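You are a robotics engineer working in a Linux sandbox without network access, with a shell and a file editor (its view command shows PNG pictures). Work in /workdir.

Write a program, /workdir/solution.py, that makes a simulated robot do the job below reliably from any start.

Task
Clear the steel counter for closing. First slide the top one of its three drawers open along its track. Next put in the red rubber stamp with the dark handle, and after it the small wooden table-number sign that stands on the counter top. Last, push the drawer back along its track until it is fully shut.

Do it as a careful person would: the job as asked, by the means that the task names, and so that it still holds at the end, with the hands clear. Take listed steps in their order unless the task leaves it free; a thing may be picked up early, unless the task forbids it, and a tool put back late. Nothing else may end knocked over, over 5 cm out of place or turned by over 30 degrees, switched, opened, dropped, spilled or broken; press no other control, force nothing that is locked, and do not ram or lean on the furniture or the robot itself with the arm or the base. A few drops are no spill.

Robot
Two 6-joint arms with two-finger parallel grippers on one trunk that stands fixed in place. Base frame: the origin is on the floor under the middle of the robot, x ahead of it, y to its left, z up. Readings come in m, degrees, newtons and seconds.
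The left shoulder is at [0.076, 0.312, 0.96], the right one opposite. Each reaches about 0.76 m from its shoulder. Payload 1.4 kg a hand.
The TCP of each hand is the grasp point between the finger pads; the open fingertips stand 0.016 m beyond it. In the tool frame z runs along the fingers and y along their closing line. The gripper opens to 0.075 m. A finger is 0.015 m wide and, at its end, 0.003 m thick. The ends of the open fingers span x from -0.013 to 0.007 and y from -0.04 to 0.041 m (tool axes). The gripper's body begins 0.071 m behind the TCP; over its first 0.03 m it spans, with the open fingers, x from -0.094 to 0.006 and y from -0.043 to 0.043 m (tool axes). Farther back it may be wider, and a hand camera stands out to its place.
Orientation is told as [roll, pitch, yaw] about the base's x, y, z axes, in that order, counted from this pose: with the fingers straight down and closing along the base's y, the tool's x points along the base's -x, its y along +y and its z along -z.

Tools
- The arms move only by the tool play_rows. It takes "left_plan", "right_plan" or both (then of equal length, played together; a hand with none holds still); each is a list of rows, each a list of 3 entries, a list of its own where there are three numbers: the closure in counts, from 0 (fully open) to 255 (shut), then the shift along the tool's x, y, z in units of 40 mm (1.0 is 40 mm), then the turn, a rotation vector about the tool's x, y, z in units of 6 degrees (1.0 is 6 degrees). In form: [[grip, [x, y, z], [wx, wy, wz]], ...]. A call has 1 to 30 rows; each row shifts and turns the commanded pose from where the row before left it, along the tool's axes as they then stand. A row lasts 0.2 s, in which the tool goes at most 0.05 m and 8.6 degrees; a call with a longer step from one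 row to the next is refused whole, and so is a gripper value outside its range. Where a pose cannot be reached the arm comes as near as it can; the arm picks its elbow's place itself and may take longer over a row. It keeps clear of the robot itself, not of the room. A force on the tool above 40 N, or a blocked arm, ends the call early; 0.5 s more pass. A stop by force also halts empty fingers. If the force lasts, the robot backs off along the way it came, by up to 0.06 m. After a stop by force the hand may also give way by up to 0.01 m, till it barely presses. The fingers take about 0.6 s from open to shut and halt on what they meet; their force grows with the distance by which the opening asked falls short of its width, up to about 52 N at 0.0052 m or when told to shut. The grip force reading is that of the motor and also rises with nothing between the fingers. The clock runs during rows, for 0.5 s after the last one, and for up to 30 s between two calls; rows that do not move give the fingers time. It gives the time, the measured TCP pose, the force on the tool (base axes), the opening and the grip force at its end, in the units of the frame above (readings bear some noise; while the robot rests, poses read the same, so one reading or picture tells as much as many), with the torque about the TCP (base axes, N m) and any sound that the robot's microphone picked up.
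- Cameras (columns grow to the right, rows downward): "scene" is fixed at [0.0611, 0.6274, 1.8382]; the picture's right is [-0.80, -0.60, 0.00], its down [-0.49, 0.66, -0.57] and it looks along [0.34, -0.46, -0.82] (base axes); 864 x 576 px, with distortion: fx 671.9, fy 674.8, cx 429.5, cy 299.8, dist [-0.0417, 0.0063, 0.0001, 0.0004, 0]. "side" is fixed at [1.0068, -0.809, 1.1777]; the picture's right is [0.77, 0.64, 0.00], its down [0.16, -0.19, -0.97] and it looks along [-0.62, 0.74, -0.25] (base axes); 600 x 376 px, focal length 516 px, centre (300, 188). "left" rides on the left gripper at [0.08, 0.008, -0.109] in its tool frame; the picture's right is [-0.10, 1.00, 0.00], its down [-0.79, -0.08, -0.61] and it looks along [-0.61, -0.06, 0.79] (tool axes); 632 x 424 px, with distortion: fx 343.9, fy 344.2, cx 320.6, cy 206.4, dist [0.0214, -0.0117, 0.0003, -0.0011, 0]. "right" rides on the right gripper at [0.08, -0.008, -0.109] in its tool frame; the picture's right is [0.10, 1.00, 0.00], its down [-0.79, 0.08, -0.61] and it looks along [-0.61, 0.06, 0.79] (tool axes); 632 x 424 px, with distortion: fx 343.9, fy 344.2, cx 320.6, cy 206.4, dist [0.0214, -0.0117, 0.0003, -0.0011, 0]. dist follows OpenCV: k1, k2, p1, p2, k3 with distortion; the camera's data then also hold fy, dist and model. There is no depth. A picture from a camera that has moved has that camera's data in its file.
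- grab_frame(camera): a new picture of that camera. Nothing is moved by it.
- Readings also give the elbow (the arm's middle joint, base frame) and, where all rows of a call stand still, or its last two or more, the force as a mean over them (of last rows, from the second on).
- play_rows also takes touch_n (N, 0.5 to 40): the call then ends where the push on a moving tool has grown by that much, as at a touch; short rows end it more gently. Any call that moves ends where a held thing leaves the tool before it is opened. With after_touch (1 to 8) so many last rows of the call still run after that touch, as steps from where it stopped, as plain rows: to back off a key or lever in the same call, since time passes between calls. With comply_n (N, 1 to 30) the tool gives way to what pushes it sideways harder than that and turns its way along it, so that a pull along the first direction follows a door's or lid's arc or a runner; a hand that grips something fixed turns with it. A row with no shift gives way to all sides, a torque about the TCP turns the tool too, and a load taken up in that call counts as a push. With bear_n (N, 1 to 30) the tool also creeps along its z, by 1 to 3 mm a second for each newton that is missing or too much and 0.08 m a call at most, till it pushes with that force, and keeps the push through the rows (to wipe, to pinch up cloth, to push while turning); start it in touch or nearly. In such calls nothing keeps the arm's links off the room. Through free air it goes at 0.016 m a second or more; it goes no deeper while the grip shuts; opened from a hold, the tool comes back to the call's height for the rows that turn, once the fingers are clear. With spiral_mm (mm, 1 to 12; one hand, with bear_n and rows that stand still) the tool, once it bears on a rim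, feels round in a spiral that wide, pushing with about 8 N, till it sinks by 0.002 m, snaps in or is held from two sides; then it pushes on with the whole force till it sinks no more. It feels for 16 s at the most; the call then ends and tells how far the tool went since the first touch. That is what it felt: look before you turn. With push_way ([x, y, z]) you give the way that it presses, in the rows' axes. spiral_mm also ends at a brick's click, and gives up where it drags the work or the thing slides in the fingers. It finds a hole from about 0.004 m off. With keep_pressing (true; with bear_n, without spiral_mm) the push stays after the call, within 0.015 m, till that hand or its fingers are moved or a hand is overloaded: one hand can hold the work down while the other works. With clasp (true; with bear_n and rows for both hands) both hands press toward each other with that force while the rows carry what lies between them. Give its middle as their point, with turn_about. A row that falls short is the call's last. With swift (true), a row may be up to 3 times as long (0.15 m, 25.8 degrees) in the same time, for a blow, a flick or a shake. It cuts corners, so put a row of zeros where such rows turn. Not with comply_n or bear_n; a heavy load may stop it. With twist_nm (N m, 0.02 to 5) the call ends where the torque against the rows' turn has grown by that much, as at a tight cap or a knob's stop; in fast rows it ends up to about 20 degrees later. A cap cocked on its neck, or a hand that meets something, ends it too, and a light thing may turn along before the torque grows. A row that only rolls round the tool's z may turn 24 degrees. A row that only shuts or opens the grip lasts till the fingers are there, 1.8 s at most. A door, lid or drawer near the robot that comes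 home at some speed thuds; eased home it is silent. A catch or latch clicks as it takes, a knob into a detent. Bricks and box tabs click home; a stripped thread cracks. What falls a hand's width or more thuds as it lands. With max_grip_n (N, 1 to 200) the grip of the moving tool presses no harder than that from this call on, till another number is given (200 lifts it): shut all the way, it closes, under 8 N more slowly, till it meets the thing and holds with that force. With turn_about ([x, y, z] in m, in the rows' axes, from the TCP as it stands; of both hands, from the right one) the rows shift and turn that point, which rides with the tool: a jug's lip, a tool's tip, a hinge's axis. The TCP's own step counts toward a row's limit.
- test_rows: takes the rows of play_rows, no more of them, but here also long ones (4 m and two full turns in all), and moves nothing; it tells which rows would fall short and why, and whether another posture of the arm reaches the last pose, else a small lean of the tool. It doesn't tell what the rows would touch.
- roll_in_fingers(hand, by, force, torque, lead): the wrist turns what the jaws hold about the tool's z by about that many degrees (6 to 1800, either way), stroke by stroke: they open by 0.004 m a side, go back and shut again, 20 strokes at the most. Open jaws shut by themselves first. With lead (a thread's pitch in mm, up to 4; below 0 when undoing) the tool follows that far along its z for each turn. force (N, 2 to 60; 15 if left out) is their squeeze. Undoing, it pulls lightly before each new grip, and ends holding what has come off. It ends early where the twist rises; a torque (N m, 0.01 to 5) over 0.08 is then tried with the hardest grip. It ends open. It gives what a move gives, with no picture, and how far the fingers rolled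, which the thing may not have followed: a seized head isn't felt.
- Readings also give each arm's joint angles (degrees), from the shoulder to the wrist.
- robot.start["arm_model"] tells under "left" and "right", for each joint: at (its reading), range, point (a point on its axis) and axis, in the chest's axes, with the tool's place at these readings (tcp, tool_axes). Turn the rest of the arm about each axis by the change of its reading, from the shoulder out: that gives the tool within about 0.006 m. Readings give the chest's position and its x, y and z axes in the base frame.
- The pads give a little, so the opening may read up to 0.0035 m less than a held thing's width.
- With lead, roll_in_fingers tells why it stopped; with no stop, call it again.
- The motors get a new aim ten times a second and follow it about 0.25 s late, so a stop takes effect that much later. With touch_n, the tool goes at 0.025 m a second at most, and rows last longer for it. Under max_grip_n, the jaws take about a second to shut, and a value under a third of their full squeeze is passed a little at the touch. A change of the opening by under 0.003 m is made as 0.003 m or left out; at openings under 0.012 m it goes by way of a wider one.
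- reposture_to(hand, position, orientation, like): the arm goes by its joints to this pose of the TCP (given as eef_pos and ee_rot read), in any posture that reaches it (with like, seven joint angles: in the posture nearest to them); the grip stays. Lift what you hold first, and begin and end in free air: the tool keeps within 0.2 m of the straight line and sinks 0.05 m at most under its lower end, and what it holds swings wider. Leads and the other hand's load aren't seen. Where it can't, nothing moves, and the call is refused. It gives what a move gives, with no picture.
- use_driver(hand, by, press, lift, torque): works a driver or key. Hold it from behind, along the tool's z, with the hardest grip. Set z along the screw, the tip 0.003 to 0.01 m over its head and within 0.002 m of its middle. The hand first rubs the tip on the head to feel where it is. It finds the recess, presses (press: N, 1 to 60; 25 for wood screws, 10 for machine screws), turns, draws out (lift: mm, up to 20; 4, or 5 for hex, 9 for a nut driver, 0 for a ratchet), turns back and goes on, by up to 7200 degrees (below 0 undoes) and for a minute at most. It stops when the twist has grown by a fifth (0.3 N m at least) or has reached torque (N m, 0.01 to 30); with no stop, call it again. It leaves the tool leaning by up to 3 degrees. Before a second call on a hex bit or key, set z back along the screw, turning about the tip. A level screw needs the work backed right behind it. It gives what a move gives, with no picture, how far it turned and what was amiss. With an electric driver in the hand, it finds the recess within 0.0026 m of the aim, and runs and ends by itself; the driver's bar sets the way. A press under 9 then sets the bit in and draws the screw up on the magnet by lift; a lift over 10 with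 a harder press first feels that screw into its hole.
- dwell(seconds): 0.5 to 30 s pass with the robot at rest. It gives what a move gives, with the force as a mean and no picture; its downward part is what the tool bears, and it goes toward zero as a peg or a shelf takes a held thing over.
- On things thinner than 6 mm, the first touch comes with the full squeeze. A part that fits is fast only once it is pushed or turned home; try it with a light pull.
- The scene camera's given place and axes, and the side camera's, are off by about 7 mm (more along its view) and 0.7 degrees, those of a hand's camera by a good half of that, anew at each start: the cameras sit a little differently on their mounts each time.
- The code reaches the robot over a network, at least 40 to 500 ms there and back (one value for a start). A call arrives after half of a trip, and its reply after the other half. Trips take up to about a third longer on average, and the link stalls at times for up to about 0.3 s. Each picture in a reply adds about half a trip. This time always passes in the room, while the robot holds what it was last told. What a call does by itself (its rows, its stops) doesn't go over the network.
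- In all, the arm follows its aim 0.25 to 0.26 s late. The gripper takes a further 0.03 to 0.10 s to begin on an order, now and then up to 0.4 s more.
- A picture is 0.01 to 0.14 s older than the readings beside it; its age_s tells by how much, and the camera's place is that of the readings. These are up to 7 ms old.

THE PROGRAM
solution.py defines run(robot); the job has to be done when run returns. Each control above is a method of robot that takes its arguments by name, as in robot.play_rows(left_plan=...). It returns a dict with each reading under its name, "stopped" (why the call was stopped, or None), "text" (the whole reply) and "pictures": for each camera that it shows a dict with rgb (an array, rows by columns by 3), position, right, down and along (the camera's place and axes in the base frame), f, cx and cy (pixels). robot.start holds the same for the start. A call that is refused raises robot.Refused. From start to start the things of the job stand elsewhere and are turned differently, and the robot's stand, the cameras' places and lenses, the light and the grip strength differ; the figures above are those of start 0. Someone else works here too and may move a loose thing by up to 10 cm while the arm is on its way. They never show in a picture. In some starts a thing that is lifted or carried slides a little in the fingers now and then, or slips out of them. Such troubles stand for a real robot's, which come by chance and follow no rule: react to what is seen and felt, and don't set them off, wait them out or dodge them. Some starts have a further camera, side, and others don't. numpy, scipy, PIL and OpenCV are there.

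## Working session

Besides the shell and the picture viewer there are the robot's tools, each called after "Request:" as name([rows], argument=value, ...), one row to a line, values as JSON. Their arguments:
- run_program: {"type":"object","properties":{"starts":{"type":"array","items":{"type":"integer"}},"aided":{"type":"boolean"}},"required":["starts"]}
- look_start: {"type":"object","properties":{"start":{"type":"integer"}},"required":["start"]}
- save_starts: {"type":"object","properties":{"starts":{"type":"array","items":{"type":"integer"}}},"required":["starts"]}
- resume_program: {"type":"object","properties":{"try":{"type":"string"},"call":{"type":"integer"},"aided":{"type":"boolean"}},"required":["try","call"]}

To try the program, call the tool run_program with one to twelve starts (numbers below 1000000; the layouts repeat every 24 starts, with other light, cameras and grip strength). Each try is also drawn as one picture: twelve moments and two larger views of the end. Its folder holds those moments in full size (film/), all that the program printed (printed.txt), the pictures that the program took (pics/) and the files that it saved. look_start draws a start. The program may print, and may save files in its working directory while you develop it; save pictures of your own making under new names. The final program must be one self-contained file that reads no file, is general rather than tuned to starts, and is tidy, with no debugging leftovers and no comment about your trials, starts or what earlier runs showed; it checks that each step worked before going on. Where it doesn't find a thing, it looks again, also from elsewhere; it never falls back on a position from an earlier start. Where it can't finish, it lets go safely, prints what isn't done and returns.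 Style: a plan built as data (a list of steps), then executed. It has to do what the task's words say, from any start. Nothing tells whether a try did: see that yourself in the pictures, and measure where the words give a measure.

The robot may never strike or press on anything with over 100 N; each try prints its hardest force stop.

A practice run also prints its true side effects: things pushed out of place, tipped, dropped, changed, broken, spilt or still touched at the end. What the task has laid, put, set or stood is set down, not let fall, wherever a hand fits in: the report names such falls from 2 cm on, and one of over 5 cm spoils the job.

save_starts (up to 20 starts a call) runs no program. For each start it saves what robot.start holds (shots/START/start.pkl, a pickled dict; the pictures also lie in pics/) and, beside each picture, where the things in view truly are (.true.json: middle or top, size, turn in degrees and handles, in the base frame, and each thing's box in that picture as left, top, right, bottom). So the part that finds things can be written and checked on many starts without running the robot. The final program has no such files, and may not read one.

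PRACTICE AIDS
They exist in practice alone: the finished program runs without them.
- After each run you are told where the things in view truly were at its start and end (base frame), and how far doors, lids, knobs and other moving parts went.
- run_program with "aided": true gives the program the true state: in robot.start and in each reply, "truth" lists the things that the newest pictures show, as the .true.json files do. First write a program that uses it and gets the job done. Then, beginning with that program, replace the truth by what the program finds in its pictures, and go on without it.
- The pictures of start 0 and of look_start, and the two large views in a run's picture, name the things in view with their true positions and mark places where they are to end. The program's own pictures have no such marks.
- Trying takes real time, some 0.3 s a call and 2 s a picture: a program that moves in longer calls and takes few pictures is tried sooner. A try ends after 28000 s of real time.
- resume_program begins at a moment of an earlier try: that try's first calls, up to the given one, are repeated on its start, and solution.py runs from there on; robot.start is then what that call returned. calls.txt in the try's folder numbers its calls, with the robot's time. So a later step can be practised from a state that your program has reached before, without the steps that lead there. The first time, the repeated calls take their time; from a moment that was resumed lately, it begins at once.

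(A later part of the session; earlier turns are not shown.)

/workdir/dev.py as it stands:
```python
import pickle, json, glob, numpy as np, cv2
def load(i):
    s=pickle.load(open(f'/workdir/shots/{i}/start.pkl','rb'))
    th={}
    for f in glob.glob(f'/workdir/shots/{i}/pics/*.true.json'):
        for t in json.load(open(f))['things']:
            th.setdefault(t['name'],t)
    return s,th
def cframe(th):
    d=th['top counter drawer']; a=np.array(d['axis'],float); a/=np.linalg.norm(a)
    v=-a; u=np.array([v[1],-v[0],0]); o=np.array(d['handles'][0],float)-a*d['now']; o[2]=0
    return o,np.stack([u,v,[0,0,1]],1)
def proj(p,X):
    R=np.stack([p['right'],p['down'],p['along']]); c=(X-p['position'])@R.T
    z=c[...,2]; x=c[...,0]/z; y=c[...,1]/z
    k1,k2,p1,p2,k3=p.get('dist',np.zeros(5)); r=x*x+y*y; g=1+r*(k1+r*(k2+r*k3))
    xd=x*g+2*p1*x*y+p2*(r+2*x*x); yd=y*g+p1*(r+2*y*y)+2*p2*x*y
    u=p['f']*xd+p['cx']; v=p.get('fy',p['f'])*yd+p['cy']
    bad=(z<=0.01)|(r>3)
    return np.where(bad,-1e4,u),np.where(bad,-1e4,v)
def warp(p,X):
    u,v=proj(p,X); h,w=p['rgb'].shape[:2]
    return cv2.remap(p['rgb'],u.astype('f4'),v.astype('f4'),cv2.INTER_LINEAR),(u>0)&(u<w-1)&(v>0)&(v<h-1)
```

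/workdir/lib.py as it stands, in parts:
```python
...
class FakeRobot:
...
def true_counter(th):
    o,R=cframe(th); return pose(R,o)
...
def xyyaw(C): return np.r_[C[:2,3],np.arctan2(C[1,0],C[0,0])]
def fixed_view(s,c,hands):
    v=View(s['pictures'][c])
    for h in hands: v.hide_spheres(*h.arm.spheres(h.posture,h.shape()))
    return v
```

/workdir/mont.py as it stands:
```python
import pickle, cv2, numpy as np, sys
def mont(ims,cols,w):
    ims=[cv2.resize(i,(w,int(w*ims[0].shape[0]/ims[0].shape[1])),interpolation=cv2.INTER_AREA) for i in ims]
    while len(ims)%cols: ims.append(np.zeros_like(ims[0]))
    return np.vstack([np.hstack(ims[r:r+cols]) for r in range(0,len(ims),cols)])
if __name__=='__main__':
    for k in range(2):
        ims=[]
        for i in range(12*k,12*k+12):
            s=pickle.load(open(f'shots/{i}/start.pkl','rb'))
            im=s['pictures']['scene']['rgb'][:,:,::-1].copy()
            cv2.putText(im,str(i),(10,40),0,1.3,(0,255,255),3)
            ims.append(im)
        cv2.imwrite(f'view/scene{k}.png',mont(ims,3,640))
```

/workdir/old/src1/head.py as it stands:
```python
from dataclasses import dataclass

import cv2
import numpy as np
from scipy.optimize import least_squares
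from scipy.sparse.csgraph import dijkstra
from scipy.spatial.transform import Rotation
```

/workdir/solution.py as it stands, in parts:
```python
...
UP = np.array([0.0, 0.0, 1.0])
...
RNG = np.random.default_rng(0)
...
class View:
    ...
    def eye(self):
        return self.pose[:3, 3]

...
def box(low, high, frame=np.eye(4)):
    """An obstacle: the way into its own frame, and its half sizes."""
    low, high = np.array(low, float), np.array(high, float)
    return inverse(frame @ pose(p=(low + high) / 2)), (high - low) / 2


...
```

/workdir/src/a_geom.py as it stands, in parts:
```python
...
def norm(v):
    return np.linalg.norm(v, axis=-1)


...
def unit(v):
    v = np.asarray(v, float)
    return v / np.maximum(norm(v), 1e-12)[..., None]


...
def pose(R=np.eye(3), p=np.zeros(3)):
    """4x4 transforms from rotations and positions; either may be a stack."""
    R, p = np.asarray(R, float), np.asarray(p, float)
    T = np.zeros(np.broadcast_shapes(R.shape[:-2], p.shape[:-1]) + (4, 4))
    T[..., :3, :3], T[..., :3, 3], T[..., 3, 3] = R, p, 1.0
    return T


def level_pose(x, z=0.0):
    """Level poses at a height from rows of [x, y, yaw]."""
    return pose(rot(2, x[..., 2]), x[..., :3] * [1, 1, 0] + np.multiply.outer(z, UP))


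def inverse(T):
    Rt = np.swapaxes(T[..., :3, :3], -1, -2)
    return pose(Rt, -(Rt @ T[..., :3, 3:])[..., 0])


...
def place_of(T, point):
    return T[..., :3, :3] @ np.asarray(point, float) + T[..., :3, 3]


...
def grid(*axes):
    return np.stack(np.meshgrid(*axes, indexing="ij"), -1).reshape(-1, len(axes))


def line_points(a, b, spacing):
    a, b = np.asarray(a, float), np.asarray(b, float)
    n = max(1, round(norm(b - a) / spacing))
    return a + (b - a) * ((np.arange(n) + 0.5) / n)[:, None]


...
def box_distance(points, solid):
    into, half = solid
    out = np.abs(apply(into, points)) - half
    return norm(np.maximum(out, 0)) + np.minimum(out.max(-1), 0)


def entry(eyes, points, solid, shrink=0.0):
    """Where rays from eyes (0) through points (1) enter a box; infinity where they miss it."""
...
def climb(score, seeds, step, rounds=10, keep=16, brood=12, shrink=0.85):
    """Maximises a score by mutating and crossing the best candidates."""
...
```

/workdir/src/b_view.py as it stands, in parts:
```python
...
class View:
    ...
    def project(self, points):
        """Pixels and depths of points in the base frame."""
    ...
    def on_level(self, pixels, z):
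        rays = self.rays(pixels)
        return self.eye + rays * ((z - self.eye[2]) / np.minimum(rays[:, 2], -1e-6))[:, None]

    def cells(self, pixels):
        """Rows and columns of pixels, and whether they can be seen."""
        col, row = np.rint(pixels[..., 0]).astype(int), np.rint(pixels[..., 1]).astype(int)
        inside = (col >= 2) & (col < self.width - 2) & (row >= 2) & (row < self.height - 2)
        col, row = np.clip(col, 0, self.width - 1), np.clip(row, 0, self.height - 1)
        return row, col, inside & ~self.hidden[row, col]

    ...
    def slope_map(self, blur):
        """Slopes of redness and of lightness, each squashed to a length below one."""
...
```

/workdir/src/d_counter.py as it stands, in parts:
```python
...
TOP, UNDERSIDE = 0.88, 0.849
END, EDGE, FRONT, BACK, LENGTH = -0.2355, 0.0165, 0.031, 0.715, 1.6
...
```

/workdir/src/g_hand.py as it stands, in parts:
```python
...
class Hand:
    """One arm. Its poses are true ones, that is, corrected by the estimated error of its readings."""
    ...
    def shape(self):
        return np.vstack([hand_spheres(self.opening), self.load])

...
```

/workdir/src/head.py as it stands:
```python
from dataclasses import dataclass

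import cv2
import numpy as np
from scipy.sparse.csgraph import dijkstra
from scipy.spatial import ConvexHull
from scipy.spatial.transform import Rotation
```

```bash
cd /workdir && cat > src/f_things.py <<'E'
# ---------------------------------------------------------------- the things
# A thing's frame: in the middle of its sole, with x along its long side and z up.

def block(x, y, low, high):
    return grid([-x / 2, x / 2], [-y / 2, y / 2], [low, high])


def lathed(sides, *rings):
    angles = np.arange(sides) * 2 * np.pi / sides
    return np.array([[r * np.cos(a), r * np.sin(a), z] for r, z in rings for a in angles])


class Shape:
    """A thing made of convex parts, each red or not."""

    def __init__(self, *parts):
        self.vertices = np.vstack([vertices for vertices, _ in parts])
        self.middle = (self.vertices.min(0) + self.vertices.max(0)) / 2
        self.boxes = [box(vertices.min(0), vertices.max(0)) for vertices, _ in parts]
        self.is_red = np.array([red for _, red in parts])
        rows = []
        for part, (vertices, _) in enumerate(parts):
            hull = ConvexHull(vertices)
            for a, others in enumerate(hull.neighbors):
                for b in others[others > a]:
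                    normals = hull.equations[[a, b], :3]
                    ends = vertices[np.intersect1d(hull.simplices[a], hull.simplices[b])]
                    if normals[0] @ normals[1] < 0.999:
                        points = line_points(*ends, 0.007)
                        run = unit(np.cross(*normals)) * norm(ends[1] - ends[0]) / len(points)
                        rows += [np.r_[point, run, normals.ravel(), part] for point in points]
        self.points, self.runs, *self.normals, part = np.split(np.array(rows), [3, 6, 9, 12], 1)
        self.part = part[:, 0].astype(int)

    def outline(self, eyes):
        """The edge points on the outline from each eye: eye's index, point's index, sense of rotation."""
        first, second = (eyes @ n.T > dot(n, self.points) for n in self.normals)
        which, index = np.nonzero(first != second)
        free = np.ones(len(which), bool)
        for part, solid in enumerate(self.boxes):
            at = entry(eyes[which], self.points[index], solid)
            is_backdrop = (at > 1) & (self.is_red[self.part[index]] != self.is_red[part])
            free &= (self.part[index] == part) | np.isinf(at) | is_backdrop
        return which[free], index[free], np.where(first[which, index], 1.0, -1.0)[free]

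    def match(self, view, poses, blur):
        """How well its outline lies on the picture at each pose, from 0 to 1; blur is in metres."""
        which, index, sense = self.outline(place_of(inverse(poses), view.eye))
        R = poses[which, :3, :3]
        points = np.einsum("nij,nj->ni", R, self.points[index]) + poses[which, :3, 3]
        pixels, depth = view.project(points)
        run = view.project(points + np.einsum("nij,nj->ni", R, self.runs[index]))[0] - pixels
        along = unit(run) * sense[:, None]
        inward = along[:, ::-1] * [1, -1]
        row, col, seen = view.cells(pixels)
        red, light = (m[row, col] for m in view.slope_map(blur * view.focal[0] / max(np.median(depth), 0.05)))
        redder, step = dot(red, inward), np.abs(dot(light, inward)) - np.abs(dot(light, along))
        dark = np.maximum(0.75 * step - 0.25 * dot(light, inward), -redder) - 0.5 * np.maximum(redder, 0)
        evidence = np.where(self.is_red[self.part[index]], 0.65 * redder + 0.35 * step, 0.8 * dark)
        evidence = np.where(seen & (depth > 0.02), evidence, 0.15)
        length = norm(run)
        return np.bincount(which, evidence * length, len(poses)) / (np.bincount(which, length, len(poses)) + 1e-9)

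    def resting(self, R):
        """The pose in which it rests on a level through the origin, its middle above that."""
        return pose(R, -(R @ self.middle) * [1, 1, 0] - (self.vertices @ R[2]).min() * UP)

    def fit(self, view, poses, seeds, steps, spreads):
        """The best of the poses(x), held toward x = 0 by the spreads, and its match."""
        for blur in (0.004, 0.002, 0.0008):
            def score(x):
                return self.match(view, poses(x), blur) - 0.004 * dot(x / spreads, x / spreads)
            seeds, value = climb(score, seeds, np.array(steps) * blur, rounds=5, keep=10)
        return poses(seeds[:1])[0], value[0]


def red_patches(view, z, is_possible):
    """For each reddish patch of the picture that may be a thing on a level, points on that level."""
    smooth = cv2.GaussianBlur(view.red, (0, 0), 1.2)
    size = int(0.09 * view.focal[0] / max(view.eye[2] - z, 0.15)) | 1
    excess = cv2.morphologyEx(smooth, cv2.MORPH_TOPHAT, np.ones((size, size), np.uint8))
    floor = np.maximum(0.12, 0.4 * cv2.dilate(excess, np.ones((size // 2, size // 2), np.uint8)))
    rows, cols = np.nonzero((excess > floor) & ~view.hidden)
    if not len(rows):
        return []
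    points = view.on_level(np.c_[cols, rows], z + RNG.uniform(0.005, 0.04, len(rows)))
    possible = is_possible(points)
    mask = np.zeros(excess.shape, np.uint8)
    mask[rows[possible], cols[possible]] = 1
    labels = cv2.connectedComponents(mask)[1][rows, cols]
    area = (norm(points - view.eye) / view.focal[0]) ** 2 * possible
    weight = np.bincount(labels, area * np.minimum(excess[rows, cols], 0.6))
    return [points[labels == k] for k in np.argsort(-weight)[:5] if weight[k] > 2e-5]


def search(view, shape, rests, z, patches):
    """The best pose of a thing on a level at each patch, with its match."""
    found = []
    for patch in patches:
        for rest in rests:
            def poses(x):
                return level_pose(x, z + x[:, 3]) @ rest
            near = patch[RNG.integers(len(patch), size=400), :2] + RNG.normal(size=(400, 2)) * 0.008
            seeds = np.c_[near, RNG.uniform(0, 2 * np.pi, 400), np.zeros(400)]
            found.append(shape.fit(view, poses, seeds, [2, 2, 80, 0.7], [np.inf, np.inf, np.inf, 0.003]))
    return found


STAMP = Shape((block(0.048, 0.03, 0.002, 0.021), True),
              (lathed(6, (0.0075, 0.021), (0.007, 0.044)), False),
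              (lathed(10, (0.007, 0.044), (0.0143, 0.058), (0.0107, 0.072)), False))
SIGN = Shape((block(0.064, 0.05, 0, 0.008), True), (block(0.058, 0.012, 0.008, 0.083), True))


E
cat > t5.py <<'E'
from lib import *
cam=sys.argv[1]; SH={'paid stamp':STAMP,'table number':SIGN}
for i in range(40):
    s,th=load(i); C=true_counter(th); H=[Hand(FakeRobot(s),n) for n in('left','right')]; t=time.time()
    v=fixed_view(s,cam,H)
    P=red_patches(v,TOP,lambda p:box_distance(p,box([END,EDGE,.8],[.3,.45,1],C))<.05); out=[]
    for n,sh in SH.items():
        f=sorted(search(v,sh,[np.eye(4)],TOP,P),key=lambda a:-a[1])
        if n not in th or not f: out.append('-'); continue
        T,q=f[0]; e=(T[:2,3]-th[n]['centre'][:2])*1000; ey=(np.degrees(xyyaw(T)[2])-th[n]['yaw']+90)%180-90
        wrong=[b for a,b in f if norm(a[:2,3]-th[n]['centre'][:2])>.04]
        out.append('%s q %.2f e (%4.0f,%4.0f,%4.0f) wrong %.2f'%('OK ' if norm(e)<40 else 'BAD',q,*e,ey,max(wrong,default=0)))
    print(i,len(P),'%.1fs'%(time.time()-t),' | '.join(out),flush=True)
E
export OMP_NUM_THREADS=1; (python t5.py scene > ca.txt 2>&1 &  python t5.py side > cb.txt 2>&1; wait); cat ca.txt cb.txt
```

```text
0 5 1.0s OK  q 0.56 e ( -12,   4,   1) wrong 0.25 | OK  q 0.53 e ( -12,   5,   0) wrong 0.27
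1 5 1.0s OK  q 0.57 e (  -1,  -3,  -4) wrong 0.29 | OK  q 0.62 e (  -1,  -4,  -2) wrong 0.21
2 3 0.7s OK  q 0.48 e (  -6,  -3,   1) wrong 0.36 | OK  q 0.59 e (  -5,  -5,  -1) wrong 0.21
3 5 1.0s OK  q 0.53 e (   0,  -6,  -1) wrong 0.27 | OK  q 0.29 e (  -0,  -7,   1) wrong 0.23
4 3 0.7s OK  q 0.57 e (   3,  -0,  -4) wrong 0.40 | OK  q 0.61 e (   3,  -0,   0) wrong 0.25
5 5 1.0s OK  q 0.53 e (  -7, -12,   2) wrong 0.39 | OK  q 0.52 e (  -7, -13,  -0) wrong 0.27
6 5 1.0s OK  q 0.45 e (   2,  -3,  -3) wrong 0.40 | OK  q 0.57 e (   3,  -4,  -0) wrong 0.25
7 4 0.8s OK  q 0.51 e (  -2,   7,   4) wrong 0.34 | OK  q 0.50 e (  -2,   6,   1) wrong 0.19
8 4 0.9s OK  q 0.54 e (   0,  14,   0) wrong 0.42 | OK  q 0.63 e (   3,  20,  -4) wrong 0.20
9 5 1.0s OK  q 0.38 e (  -1,   3,  -8) wrong 0.32 | OK  q 0.58 e (  -2,   1,   1) wrong 0.20
10 5 1.1s OK  q 0.54 e ( -19,   3,  -0) wrong 0.39 | OK  q 0.56 e ( -21,   3,   3) wrong 0.21
11 3 0.6s OK  q 0.59 e (   0,  19,  -0) wrong 0.39 | OK  q 0.61 e (  -3,  20,  -0) wrong 0.23
12 3 0.6s OK  q 0.56 e (  -5, -30,   3) wrong 0.38 | OK  q 0.53 e (  -2, -38,   1) wrong 0.24
13 4 0.8s OK  q 0.52 e (  13, -25,  -6) wrong 0.34 | OK  q 0.65 e (  13, -22,  -1) wrong 0.18
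14 3 0.7s OK  q 0.48 e (  -7,  15,  -1) wrong 0.35 | OK  q 0.53 e (  -6,  17,   1) wrong 0.18
15 3 0.6s OK  q 0.50 e (  -5,  -2, -12) wrong 0.37 | OK  q 0.58 e (  -4,  -1,  -2) wrong 0.25
16 5 0.9s OK  q 0.57 e (   1,  11,   1) wrong 0.39 | OK  q 0.61 e (   1,  11,   2) wrong 0.33
17 3 0.6s OK  q 0.59 e (   5,  -5,  -3) wrong 0.28 | OK  q 0.56 e (   5, -12,   0) wrong 0.24
18 4 0.8s OK  q 0.55 e (  23,   1,  -2) wrong 0.36 | OK  q 0.59 e (  21,   2,  -1) wrong 0.22
19 4 0.8s OK  q 0.51 e (  -2, -17,  -5) wrong 0.42 | OK  q 0.65 e (  -1, -21,   0) wrong 0.25
20 5 0.9s OK  q 0.54 e (  -6,  14,   1) wrong 0.46 | OK  q 0.64 e (  -5,  12,   3) wrong 0.22
21 4 0.8s OK  q 0.53 e (   4,  18,   0) wrong 0.43 | OK  q 0.62 e (   2,  15,   1) wrong 0.24
22 4 0.8s OK  q 0.53 e (  15,  20,  -4) wrong 0.44 | OK  q 0.56 e (  16,  20,  -1) wrong 0.20
23 5 0.9s OK  q 0.56 e (  -2,  -6,  -0) wrong 0.38 | OK  q 0.59 e (   0,  -6,  -1) wrong 0.28
24 5 1.1s OK  q 0.58 e (  10,   4,   2) wrong 0.38 | OK  q 0.71 e (  10,   6,  -2) wrong 0.21
25 3 0.6s OK  q 0.58 e ( -10,  18,  -3) wrong 0.43 | OK  q 0.68 e ( -10,  19,  -4) wrong 0.24
26 3 0.6s OK  q 0.52 e (  -4,  -5,  -0) wrong 0.39 | OK  q 0.54 e (  -2,   0,  -2) wrong 0.23
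27 4 0.8s OK  q 0.53 e (   4,   5,   1) wrong 0.49 | OK  q 0.65 e (   4,   3,   1) wrong 0.28
28 4 0.8s OK  q 0.56 e (  19,  -1,  -2) wrong 0.36 | OK  q 0.57 e (  19,   0,   2) wrong 0.20
29 5 1.0s OK  q 0.56 e (  14, -13,  -4) wrong 0.28 | OK  q 0.58 e (  13, -11,  -3) wrong 0.22
30 2 0.4s OK  q 0.53 e ( -11, -12,   6) wrong 0.25 | OK  q 0.56 e ( -10, -12,  -2) wrong 0.24
31 5 1.0s OK  q 0.55 e (   1,   7,  -1) wrong 0.33 | OK  q 0.54 e (   4,   3,   1) wrong 0.24
32 5 1.0s OK  q 0.49 e (   7,  -3,   1) wrong 0.33 | OK  q 0.54 e (   5,  -6,   2) wrong 0.29
33 3 0.6s OK  q 0.41 e (  -1,   5,  -7) wrong 0.34 | OK  q 0.58 e (   0,   7,   2) wrong 0.18
34 4 0.8s OK  q 0.52 e (  -5,  19,  -8) wrong 0.37 | OK  q 0.60 e (  -6,  18,   5) wrong 0.19
35 5 1.0s OK  q 0.52 e ( -11,  19,  -6) wrong 0.37 | OK  q 0.58 e (  -9,  17,   0) wrong 0.20
36 4 0.8s OK  q 0.54 e (   5,  -1,   1) wrong 0.32 | OK  q 0.30 e (   5,  -4,   1) wrong 0.28
37 4 0.8s OK  q 0.57 e (   3,  37,  -1) wrong 0.40 | OK  q 0.64 e (   2,  32,  -1) wrong 0.21
38 4 0.8s OK  q 0.53 e (  -4,   4,   2) wrong 0.17 | OK  q 0.32 e (  -6,   5,   0) wrong 0.26
39 4 0.8s OK  q 0.58 e (   9, -24,   1) wrong 0.34 | OK  q 0.60 e (  10, -28,  -1) wrong 0.23
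0 4 0.8s OK  q 0.53 e (  16, -21, -77) wrong 0.40 | OK  q 0.67 e (  15, -11,   1) wrong 0.48
1 2 0.4s OK  q 0.50 e (  -5,  -4,   5) wrong 0.36 | OK  q 0.54 e (  -1,  -8,   1) wrong 0.00
2 4 0.8s OK  q 0.54 e (  -6,  18,   1) wrong 0.33 | BAD q 0.35 e ( -35, 378,  66) wrong 0.35
3 3 0.6s OK  q 0.45 e (  -8,  -1,   3) wrong 0.25 | OK  q 0.56 e ( -10,  -0,  -3) wrong 0.23
4 5 1.0s BAD q 0.44 e (  13, -89,   7) wrong 0.44 | BAD q 0.60 e (  56,   4,   4) wrong 0.60
5 3 0.6s OK  q 0.56 e ( -13,   5,  -5) wrong 0.32 | OK  q 0.53 e ( -16,   9,  -7) wrong 0.27
6 5 1.0s BAD q 0.47 e ( -15,-114,  43) wrong 0.47 | OK  q 0.61 e (  -1,  -5,   5) wrong 0.30
7 3 0.6s BAD q 0.46 e (  -1, 106,  12) wrong 0.46 | OK  q 0.63 e (  -7,   2,  -2) wrong 0.33
8 5 0.9s OK  q 0.59 e (   2,  20,   7) wrong 0.50 | OK  q 0.72 e (   1,  14,  -4) wrong 0.29
9 4 0.8s OK  q 0.48 e (  -3,   6,  -2) wrong 0.46 | OK  q 0.59 e (  -5,   6,  -1) wrong 0.27
10 5 1.0s OK  q 0.56 e (  -4,  -1,  -5) wrong 0.45 | OK  q 0.51 e (  -2,   2,  -6) wrong 0.33
11 3 0.6s OK  q 0.55 e (  21,  -7,   3) wrong 0.34 | OK  q 0.57 e (  22,  -7,  -3) wrong 0.21
12 4 0.8s OK  q 0.55 e (   4,  -4,   5) wrong 0.38 | OK  q 0.57 e (   2,  -1,   1) wrong 0.30
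13 2 0.4s OK  q 0.54 e (   2,   5,   6) wrong 0.42 | OK  q 0.64 e (  -1,   7,  -1) wrong 0.25
14 2 0.4s OK  q 0.53 e (  11, -16, -19) wrong 0.28 | OK  q 0.34 e (  12, -14,  -2) wrong 0.32
15 5 1.0s OK  q 0.52 e (   6,  -0,   8) wrong 0.47 | OK  q 0.63 e (  -4,   5,  -4) wrong 0.19
16 4 0.8s OK  q 0.45 e (  17, -17,  -4) wrong 0.33 | OK  q 0.53 e (  20, -19,   3) wrong 0.21
17 3 0.6s BAD q 0.48 e (  49,  82,  65) wrong 0.48 | OK  q 0.63 e (  24,  -9,   0) wrong 0.34
18 5 1.0s OK  q 0.49 e (  29,  -0,  -2) wrong 0.46 | OK  q 0.61 e (  29,   0,  -0) wrong 0.40
19 3 0.6s OK  q 0.57 e ( -12, -20, -11) wrong 0.35 | OK  q 0.61 e ( -11, -14,   8) wrong 0.41
20 3 0.6s OK  q 0.53 e (  29,  -2, -14) wrong 0.23 | OK  q 0.50 e (  36,  -2,   3) wrong 0.21
21 5 0.9s OK  q 0.52 e (  -7,  14,  -1) wrong 0.28 | OK  q 0.40 e (  -9,   5, -28) wrong 0.32
22 2 0.4s BAD q 0.45 e (  41, 111,   2) wrong 0.45 | OK  q 0.54 e (   1,  -8,  -5) wrong 0.19
23 3 0.6s BAD q 0.50 e (  37, -23,  -3) wrong 0.50 | BAD q 0.60 e (  46, -21,  -1) wrong 0.60
24 5 1.0s OK  q 0.57 e (  -2,  -3,  -4) wrong 0.41 | OK  q 0.65 e (  -3,  -2,  -2) wrong 0.35
25 3 0.6s OK  q 0.50 e (  -7, -19,   3) wrong 0.49 | OK  q 0.70 e (  -8, -18,   1) wrong 0.23
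26 2 0.4s OK  q 0.59 e (  -3,   2,  -7) wrong 0.33 | OK  q 0.47 e (  16,  -9, -11) wrong 0.33
27 2 0.4s OK  q 0.57 e (   5,  11,  -5) wrong 0.41 | OK  q 0.61 e (   8,   6,  -0) wrong 0.29
28 2 0.4s OK  q 0.56 e (   6,  -4,   9) wrong 0.42 | OK  q 0.62 e (   5,  -1,  -3) wrong 0.28
29 2 0.4s OK  q 0.54 e (   5,  -5,  -5) wrong 0.25 | OK  q 0.44 e ( -14,  -6,  34) wrong 0.00
30 5 1.0s BAD q 0.47 e (  -7,-103,  46) wrong 0.47 | OK  q 0.62 e (  17,  -1,   5) wrong 0.28
31 5 0.9s OK  q 0.32 e (   7, -25,  46) wrong 0.21 | OK  q 0.35 e (  10, -37,   1) wrong 0.33
32 1 0.2s BAD q 0.40 e ( -36,  31,  12) wrong 0.40 | OK  q 0.42 e ( -27,  22,   4) wrong 0.00
33 2 0.4s OK  q 0.49 e (   3,  -4,  -1) wrong 0.46 | OK  q 0.60 e (   6,  -6,  -3) wrong 0.22
34 5 1.0s BAD q 0.49 e (  -1, -78, -10) wrong 0.49 | BAD q 0.46 e (  -1, -66,  21) wrong 0.46
35 4 0.8s OK  q 0.56 e (  -8,   2,  -8) wrong 0.32 | OK  q 0.52 e (  -9,   1,   3) wrong 0.27
36 3 0.6s OK  q 0.56 e (   6,   2,   3) wrong 0.44 | OK  q 0.62 e (   1,   5,  -4) wrong 0.29
37 3 0.6s OK  q 0.50 e (  24,  -9,   0) wrong 0.44 | OK  q 0.61 e (  21,  -7,   0) wrong 0.27
38 3 0.6s BAD q 0.46 e (  43,  80,  43) wrong 0.46 | OK  q 0.47 e (  10,   2,  -4) wrong 0.16
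39 4 0.8s OK  q 0.52 e ( -12, -18,  -5) wrong 0.34 | OK  q 0.47 e ( -10, -18,  -2) wrong 0.34
```

```bash
cd /workdir && ls -la . src runs && wc -l src/* && cat src/head.py src/a_geom.py src/b_view.py
```

```text
.:
total 94152
drwxr-xr-x  9 agent agent     4096 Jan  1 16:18 .
drwxr-xr-x 22 root  root      4096 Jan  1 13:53 ..
-rw-r--r--  1 agent agent    34071 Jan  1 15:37 ba.pkl
-rw-r--r--  1 agent agent     6327 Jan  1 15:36 ba.py
-rw-r--r--  1 agent agent    74756 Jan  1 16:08 ca.pkl
-rw-r--r--  1 agent agent     3750 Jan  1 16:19 ca.txt
-rw-r--r--  1 agent agent   106390 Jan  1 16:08 cb.pkl
-rw-r--r--  1 agent agent     3750 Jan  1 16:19 cb.txt
-rw-r--r--  1 agent agent     1096 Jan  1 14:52 dev.py
-rw-r--r--  1 agent agent     2700 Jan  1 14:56 ex1.py
-rw-r--r--  1 agent agent     2344 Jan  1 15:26 ex2.py
-rw-r--r--  1 agent agent     1396 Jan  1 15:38 ex3.py
-rw-r--r--  1 agent agent      789 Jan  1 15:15 f1.py
-rw-r--r--  1 agent agent     2179 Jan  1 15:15 f2.py
-rw-r--r--  1 agent agent     1425 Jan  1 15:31 f3.py
-rw-r--r--  1 agent agent 95963421 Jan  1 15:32 fits.pkl
-rw-r--r--  1 agent agent     1288 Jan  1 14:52 geo1.py
-rw-r--r--  1 agent agent     1157 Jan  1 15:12 geo2.py
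-rw-r--r--  1 agent agent      541 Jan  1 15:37 j1.py
-rw-r--r--  1 agent agent     2308 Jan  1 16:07 j2.py
-rw-r--r--  1 agent agent     2143 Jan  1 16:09 j3.py
-rw-r--r--  1 agent agent     1428 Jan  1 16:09 j4.py
-rw-r--r--  1 agent agent     1386 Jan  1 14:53 k1.py
-rw-r--r--  1 agent agent     1703 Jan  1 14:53 kin.py
-rw-r--r--  1 agent agent     1806 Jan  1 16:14 lib.py
-rw-r--r--  1 agent agent      556 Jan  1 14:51 m2.py
-rw-r--r--  1 agent agent      680 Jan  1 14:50 mont.py
drwxr-xr-x  3 agent agent     4096 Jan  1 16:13 old
drwxr-xr-x  2 agent agent     4096 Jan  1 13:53 pics
-rw-r--r--  1 agent agent      349 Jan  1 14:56 rec.py
drwxr-xr-x 11 agent agent     4096 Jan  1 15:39 runs
drwxr-xr-x 42 agent agent     4096 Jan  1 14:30 shots
-rw-r--r--  1 agent agent    32093 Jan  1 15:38 solution.py
drwxr-xr-x  2 agent agent     4096 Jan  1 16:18 src
drwxr-xr-x  3 agent agent     4096 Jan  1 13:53 start0
-rw-r--r--  1 agent agent      848 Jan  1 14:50 summ.py
-rw-r--r--  1 agent agent      645 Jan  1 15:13 t1.py
-rw-r--r--  1 agent agent     1080 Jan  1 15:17 t2.py
-rw-r--r--  1 agent agent      397 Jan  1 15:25 t3.py
-rw-r--r--  1 agent agent      829 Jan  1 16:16 t4.py
-rw-r--r--  1 agent agent      855 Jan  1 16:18 t5.py
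-rw-r--r--  1 agent agent      402 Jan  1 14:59 v1.py
-rw-r--r--  1 agent agent      527 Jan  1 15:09 v2.py
-rw-r--r--  1 agent agent     1546 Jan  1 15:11 v3.py
-rw-r--r--  1 agent agent      603 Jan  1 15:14 v4.py
-rw-r--r--  1 agent agent      220 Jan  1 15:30 v5.py
-rw-r--r--  1 agent agent      757 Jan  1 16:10 v6.py
-rw-r--r--  1 agent agent     1731 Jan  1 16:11 v7.py
-rw-r--r--  1 agent agent      455 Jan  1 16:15 v8.py
drwxr-xr-x  2 agent agent     4096 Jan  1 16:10 view

runs:
total 44
drwxr-xr-x 11 agent agent 4096 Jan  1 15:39 .
drwxr-xr-x  9 agent agent 4096 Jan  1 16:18 ..
drwxr-xr-x  4 agent agent 4096 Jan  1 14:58 003_start1
drwxr-xr-x  4 agent agent 4096 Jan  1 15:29 004_start11
drwxr-xr-x  4 agent agent 4096 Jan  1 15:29 004_start14
drwxr-xr-x  4 agent agent 4096 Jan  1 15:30 004_start16
drwxr-xr-x  4 agent agent 4096 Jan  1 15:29 004_start3
drwxr-xr-x  4 agent agent 4096 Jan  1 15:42 005_start1
drwxr-xr-x  4 agent agent 4096 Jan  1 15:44 005_start11
drwxr-xr-x  4 agent agent 4096 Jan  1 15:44 005_start12
drwxr-xr-x  4 agent agent 4096 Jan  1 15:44 005_start5

src:
total 76
drwxr-xr-x 2 agent agent 4096 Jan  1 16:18 .
drwxr-xr-x 9 agent agent 4096 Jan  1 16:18 ..
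-rw-r--r-- 1 agent agent 4663 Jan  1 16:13 a_geom.py
-rw-r--r-- 1 agent agent 7771 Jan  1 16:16 b_view.py
-rw-r--r-- 1 agent agent 8655 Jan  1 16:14 c_arm.py
-rw-r--r-- 1 agent agent 3926 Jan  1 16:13 d_counter.py
-rw-r--r-- 1 agent agent 8842 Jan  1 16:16 e_lines.py
-rw-r--r-- 1 agent agent 6123 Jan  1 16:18 f_things.py
-rw-r--r-- 1 agent agent 4304 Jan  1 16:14 g_hand.py
-rw-r--r-- 1 agent agent 3262 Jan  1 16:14 h_plan.py
-rw-r--r-- 1 agent agent  191 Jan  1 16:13 head.py
  150 src/a_geom.py
  149 src/b_view.py
  168 src/c_arm.py
   82 src/d_counter.py
  170 src/e_lines.py
  114 src/f_things.py
  100 src/g_hand.py
   66 src/h_plan.py
    9 src/head.py
 1008 total
from dataclasses import dataclass

import cv2
import numpy as np
from scipy.sparse.csgraph import dijkstra
from scipy.spatial import ConvexHull
from scipy.spatial.transform import Rotation


# ---------------------------------------------------------------- geometry

UP = np.array([0.0, 0.0, 1.0])
RNG = np.random.default_rng(0)


def norm(v):
    return np.linalg.norm(v, axis=-1)


def dot(a, b):
    return (a * b).sum(-1)


def unit(v):
    v = np.asarray(v, float)
    return v / np.maximum(norm(v), 1e-12)[..., None]


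def rotm(rotvec):
    return Rotation.from_rotvec(np.array(rotvec, float)).as_matrix()


def rotv(matrix):
    return Rotation.from_matrix(matrix).as_rotvec()


def rot(axis, angle):
    """Rotations about the x (0), y (1) or z (2) axis."""
    R = np.zeros(np.shape(angle) + (3, 3))
    i, j = (axis + 1) % 3, (axis + 2) % 3
    R[..., axis, axis] = 1
    R[..., i, i] = R[..., j, j] = np.cos(angle)
    R[..., j, i] = np.sin(angle)
    R[..., i, j] = -R[..., j, i]
    return R


def pose(R=np.eye(3), p=np.zeros(3)):
    """4x4 transforms from rotations and positions; either may be a stack."""
    R, p = np.asarray(R, float), np.asarray(p, float)
    T = np.zeros(np.broadcast_shapes(R.shape[:-2], p.shape[:-1]) + (4, 4))
    T[..., :3, :3], T[..., :3, 3], T[..., 3, 3] = R, p, 1.0
    return T


def level_pose(x, z=0.0):
    """Level poses at a height from rows of [x, y, yaw]."""
    return pose(rot(2, x[..., 2]), x[..., :3] * [1, 1, 0] + np.multiply.outer(z, UP))


def inverse(T):
    Rt = np.swapaxes(T[..., :3, :3], -1, -2)
    return pose(Rt, -(Rt @ T[..., :3, 3:])[..., 0])


def turned(T, directions):
    return np.asarray(directions) @ np.swapaxes(T[..., :3, :3], -1, -2)


def apply(T, points):
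    """Points (n, 3) under a transform or under a stack of transforms."""
    return turned(T, points) + T[..., None, :3, 3]


def place_of(T, point):
    return T[..., :3, :3] @ np.asarray(point, float) + T[..., :3, 3]


def shifted(T, shift):
    return pose(T[..., :3, :3], T[..., :3, 3] + shift)


def backed(T, distance):
    return T @ pose(p=[0, 0, -distance])


def nudge(delta, pivot=np.zeros(3)):
    """The rigid motion [shift, rotation vector] about a pivot."""
    R = rotm(delta[..., 3:6])
    return pose(R, pivot - R @ pivot + delta[..., :3])


def tool_axes(along, closing):
    """Tool axes with the fingers along one direction, closing along another."""
    z = unit(along)
    x = unit(np.cross(closing, z))
    return np.stack([x, np.cross(z, x), np.broadcast_to(z, x.shape)], -1)


def grid(*axes):
    return np.stack(np.meshgrid(*axes, indexing="ij"), -1).reshape(-1, len(axes))


def line_points(a, b, spacing):
    a, b = np.asarray(a, float), np.asarray(b, float)
    n = max(1, round(norm(b - a) / spacing))
    return a + (b - a) * ((np.arange(n) + 0.5) / n)[:, None]


def box(low, high, frame=np.eye(4)):
    """A solid: the way into its own frame, and its half sizes."""
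    low, high = np.array(low, float), np.array(high, float)
    return inverse(frame @ pose(p=(low + high) / 2)), (high - low) / 2


def box_distance(points, solid):
    into, half = solid
    out = np.abs(apply(into, points)) - half
    return norm(np.maximum(out, 0)) + np.minimum(out.max(-1), 0)


def entry(eyes, points, solid, shrink=0.0):
    """Where rays from eyes (0) through points (1) enter a box; infinity where they miss it."""
    into, half = solid
    start = apply(into, np.atleast_2d(eyes))
    ray = apply(into, points) - start + 1e-9
    a, b = (shrink - half - start) / ray, (half - shrink - start) / ray
    enter, leave = np.minimum(a, b).max(-1), np.maximum(a, b).min(-1)
    return np.where((enter < leave) & (enter > 0), enter, np.inf)


def in_parts(function, rows):
    return np.concatenate([function(rows[k:k + 1500]) for k in range(0, len(rows), 1500)])


def climb(score, seeds, step, rounds=10, keep=16, brood=12, shrink=0.85):
    """Maximises a score by mutating and crossing the best candidates."""
    pool = np.atleast_2d(seeds)
    value = in_parts(score, pool)
    for k in range(rounds + 1):
        order = np.argsort(-value)[:keep]
        pool, value = pool[order], value[order]
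        if k == rounds:
            return pool, value
        a, b, c = pool[RNG.integers(len(pool), size=(3, keep * brood))]
        noise = RNG.normal(size=a.shape) * RNG.random((len(a), 1))
        young = a + (b - c) * RNG.random((len(a), 1)) + noise * step * shrink ** k
        pool, value = np.vstack([pool, young]), np.r_[value, score(young)]


def distinct(rows, values, apart, count):
    """The best rows that differ from each other by a given amount in some column."""
    rows, chosen = rows[np.argsort(-values)], []
    while len(rows) and len(chosen) < count:
        chosen.append(rows[0])
        rows = rows[(np.abs(rows - rows[0]) > apart).any(1)]
    return chosen


# ---------------------------------------------------------------- pictures

def widened(mask, pixels):
    return cv2.dilate(mask.astype(np.uint8), np.ones((2 * pixels + 1, 2 * pixels + 1), np.uint8)) > 0


def slopes(image, blur):
    smooth = cv2.GaussianBlur(image, (0, 0), blur)
    return np.stack([cv2.Sobel(smooth, -1, *order, scale=1 / 8) for order in ((1, 0), (0, 1))], -1)


class View:
    """A picture with its camera, and the evidence of lines and outlines in it."""

    BINS = 16
    UNSEEN = 0.08  # the line evidence that a hidden point counts for

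    def __init__(self, picture):
        rgb = np.asarray(picture["rgb"], np.float32)
        self.height, self.width = rgb.shape[:2]
        self.light = np.log(rgb.mean(2) + 12)
        self.red = np.log((rgb[..., 0] + 12) / (rgb[..., 1] + 12))
        axes = np.stack([picture["right"], picture["down"], picture["along"]], 1)
        self.pose = pose(rotm(rotv(axes)), picture["position"])
        self.focal = np.array([picture["f"], picture.get("fy", picture["f"])], float)
        self.centre = np.array([picture["cx"], picture["cy"]], float) - 0.5
        self.dist = np.asarray(picture.get("dist", np.zeros(5)), float)
        self.hidden = np.zeros((self.height, self.width), bool)
        steep = norm(slopes(self.light, 0.8))
        self.grain = cv2.GaussianBlur(np.clip(steep / 0.012 - 1, -0.5, 0.5), (0, 0), 4)
        self.line_maps, self.slope_maps = {}, {}

    @property
    def eye(self):
        return self.pose[:3, 3]

    def project(self, points):
        """Pixels and depths of points in the base frame."""
        c = (points - self.eye) @ self.pose[:3, :3]
        depth = c[..., 2]
        x, y = (np.clip(c[..., k] / np.maximum(depth, 1e-4), -1.6, 1.6) for k in (0, 1))
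        k1, k2, p1, p2, k3 = self.dist
        r = x * x + y * y
        g = 1 + r * (k1 + r * (k2 + r * k3))
        bent = np.stack([x * g + 2 * p1 * x * y + p2 * (r + 2 * x * x),
                         y * g + p1 * (r + 2 * y * y) + 2 * p2 * x * y], -1)
        return bent * self.focal + self.centre, depth

    def rays(self, pixels):
        K = np.array([[self.focal[0], 0, self.centre[0]], [0, self.focal[1], self.centre[1]], [0, 0, 1]])
        flat = cv2.undistortPoints(np.array(pixels, float).reshape(-1, 1, 2), K, self.dist)[:, 0]
        return turned(self.pose, unit(np.c_[flat, np.ones(len(flat))]))

    def on_level(self, pixels, z):
        rays = self.rays(pixels)
        return self.eye + rays * ((z - self.eye[2]) / np.minimum(rays[:, 2], -1e-6))[:, None]

    def cells(self, pixels):
        """Rows and columns of pixels, and whether they can be seen."""
        col, row = np.rint(pixels[..., 0]).astype(int), np.rint(pixels[..., 1]).astype(int)
        inside = (col >= 2) & (col < self.width - 2) & (row >= 2) & (row < self.height - 2)
        col, row = np.clip(col, 0, self.width - 1), np.clip(row, 0, self.height - 1)
        return row, col, inside & ~self.hidden[row, col]

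    def shows(self, points):
        pixels, depth = self.project(points)
        return self.cells(pixels)[2] & (depth > 0.02)

    def hide_hull(self, points, margin):
        """Leaves out what lies behind the convex hull of some points."""
        mask = np.zeros((self.height, self.width), np.uint8)
        pixels, depth = self.project(points)
        if (depth > 0.01).sum() > 2:
            cv2.fillConvexPoly(mask, cv2.convexHull(np.rint(pixels[depth > 0.01]).astype(np.int32)), 1)
        self.hidden |= widened(mask, margin)

    def hide_spheres(self, centres, radii):
        mask = np.zeros((self.height, self.width), np.uint8)
        for pixel, depth, radius in zip(*self.project(centres), radii):
            if depth > radius + 0.05:
                cv2.circle(mask, np.rint(pixel).astype(int).tolist(), int(radius * self.focal[0] / depth) + 4, 1, -1)
        self.hidden |= mask > 0

    def grain_at(self, points):
        """Below zero where the picture is smooth, above zero where it is speckled."""
        row, col, seen = self.cells(self.project(points)[0])
        return self.grain[row, col] * seen

    def find_lines(self):
        gx, gy = np.moveaxis(slopes(self.light, 0.8), -1, 0)
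        busy = cv2.GaussianBlur(np.hypot(gx, gy), (0, 0), 5)
        rows, cols = np.mgrid[-12:13, -12:13]
        maps = []
        for angle in np.arange(self.BINS) * np.pi / self.BINS:
            c, s = float(np.cos(angle)), float(np.sin(angle))
            kernel = np.exp(-((cols * c + rows * s) / 5) ** 2 / 2 - ((rows * c - cols * s) / 0.7) ** 2 / 2)
            excess = np.abs(gy * c - gx * s) - np.abs(gx * c + gy * s)
            excess = np.maximum(cv2.filter2D(excess, -1, kernel / kernel.sum()), 0)
            strength = excess / (excess + 1.5 * busy + 0.012)
            maps.append(np.maximum(strength - 0.7 * cv2.blur(strength, (25, 25)), 0))
        maps = np.stack(maps)
        maps[:, self.hidden] = self.UNSEEN / 2
        return maps

    def line_map(self, blur):
        """For each direction, how much each pixel looks like part of a line."""
        if blur not in self.line_maps:
            self.line_maps[blur] = self.find_lines() if blur == 0 else np.stack(
                [cv2.GaussianBlur(m, (0, 0), blur) for m in self.line_map(0)]) * (1 + blur * blur / 4) ** 0.5
        return self.line_maps[blur]

    def lines_at(self, points, directions, blur):
        """The evidence of a line at each point."""
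        pixels, depth = self.project(points)
        run = self.project(points + 0.002 * directions)[0] - pixels
        bins = np.rint(np.arctan2(run[..., 1], run[..., 0]) * self.BINS / np.pi).astype(int) % self.BINS
        row, col, seen = self.cells(pixels)
        return np.where(seen & (depth > 0.02), self.line_map(blur)[bins, row, col], self.UNSEEN)

    def snap(self, points, directions, halves, reach):
        """The middles of the lines that pass near points: pixels, normals, and which were found."""
        pixels = self.project(points)[0]
        along = unit(self.project(points + 0.002 * directions)[0] - pixels)
        across = along[:, ::-1] * [-1, 1]
        rim = points + halves[:, None] * unit(np.cross(points - self.eye, directions))
        widths = np.abs(dot(self.project(rim)[0] - pixels, across))
        steps, offsets = np.arange(-32, 32.1, 0.5), np.arange(-reach, reach + 0.1, 0.25)
        smooth = cv2.GaussianBlur(self.light, (0, 0), 0.5)
        line = pixels[:, None] + steps[:, None] * across[:, None]
        profile = np.mean([cv2.remap(smooth, np.float32(line + k * along[:, None]), None, cv2.INTER_LINEAR,
                                     borderMode=cv2.BORDER_REPLICATE) for k in range(-4, 5)], 0)
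        slope = np.abs(np.gradient(profile, 0.5, axis=1))
        energy = slope / (slope + np.where(halves > 0.003, 0.02, 0.15)[:, None])
        beyond = np.abs(steps - offsets[:, None]) - widths[:, None, None]
        core, flanks = np.clip((1.2 - beyond) / 1.5, 0, 1), np.clip(1 - np.abs(beyond - 3.2) / 2, 0, 1)
        response = dot(core / core.sum(2, keepdims=True) - flanks / (flanks.sum(2, keepdims=True) + 1e-9),
                       energy[:, None])
        offset = offsets[response.argmax(1)]
        return pixels + offset[:, None] * across, across, (np.abs(offset) < reach) & (response.max(1) > 0.04)

    def slope_map(self, blur):
        """Slopes of redness and of lightness, each squashed to a length below one."""
        blur = max(0.8, 2 ** (round(2 * np.log2(blur)) / 2))
        if blur not in self.slope_maps:
            steps = [slopes(image, blur) * 2.5 * np.hypot(blur, 1) for image in (self.red, self.light)]
            self.slope_maps[blur] = [s / (norm(s) + soft)[..., None] for s, soft in zip(steps, (0.15, 0.25))]
        return self.slope_maps[blur]
```

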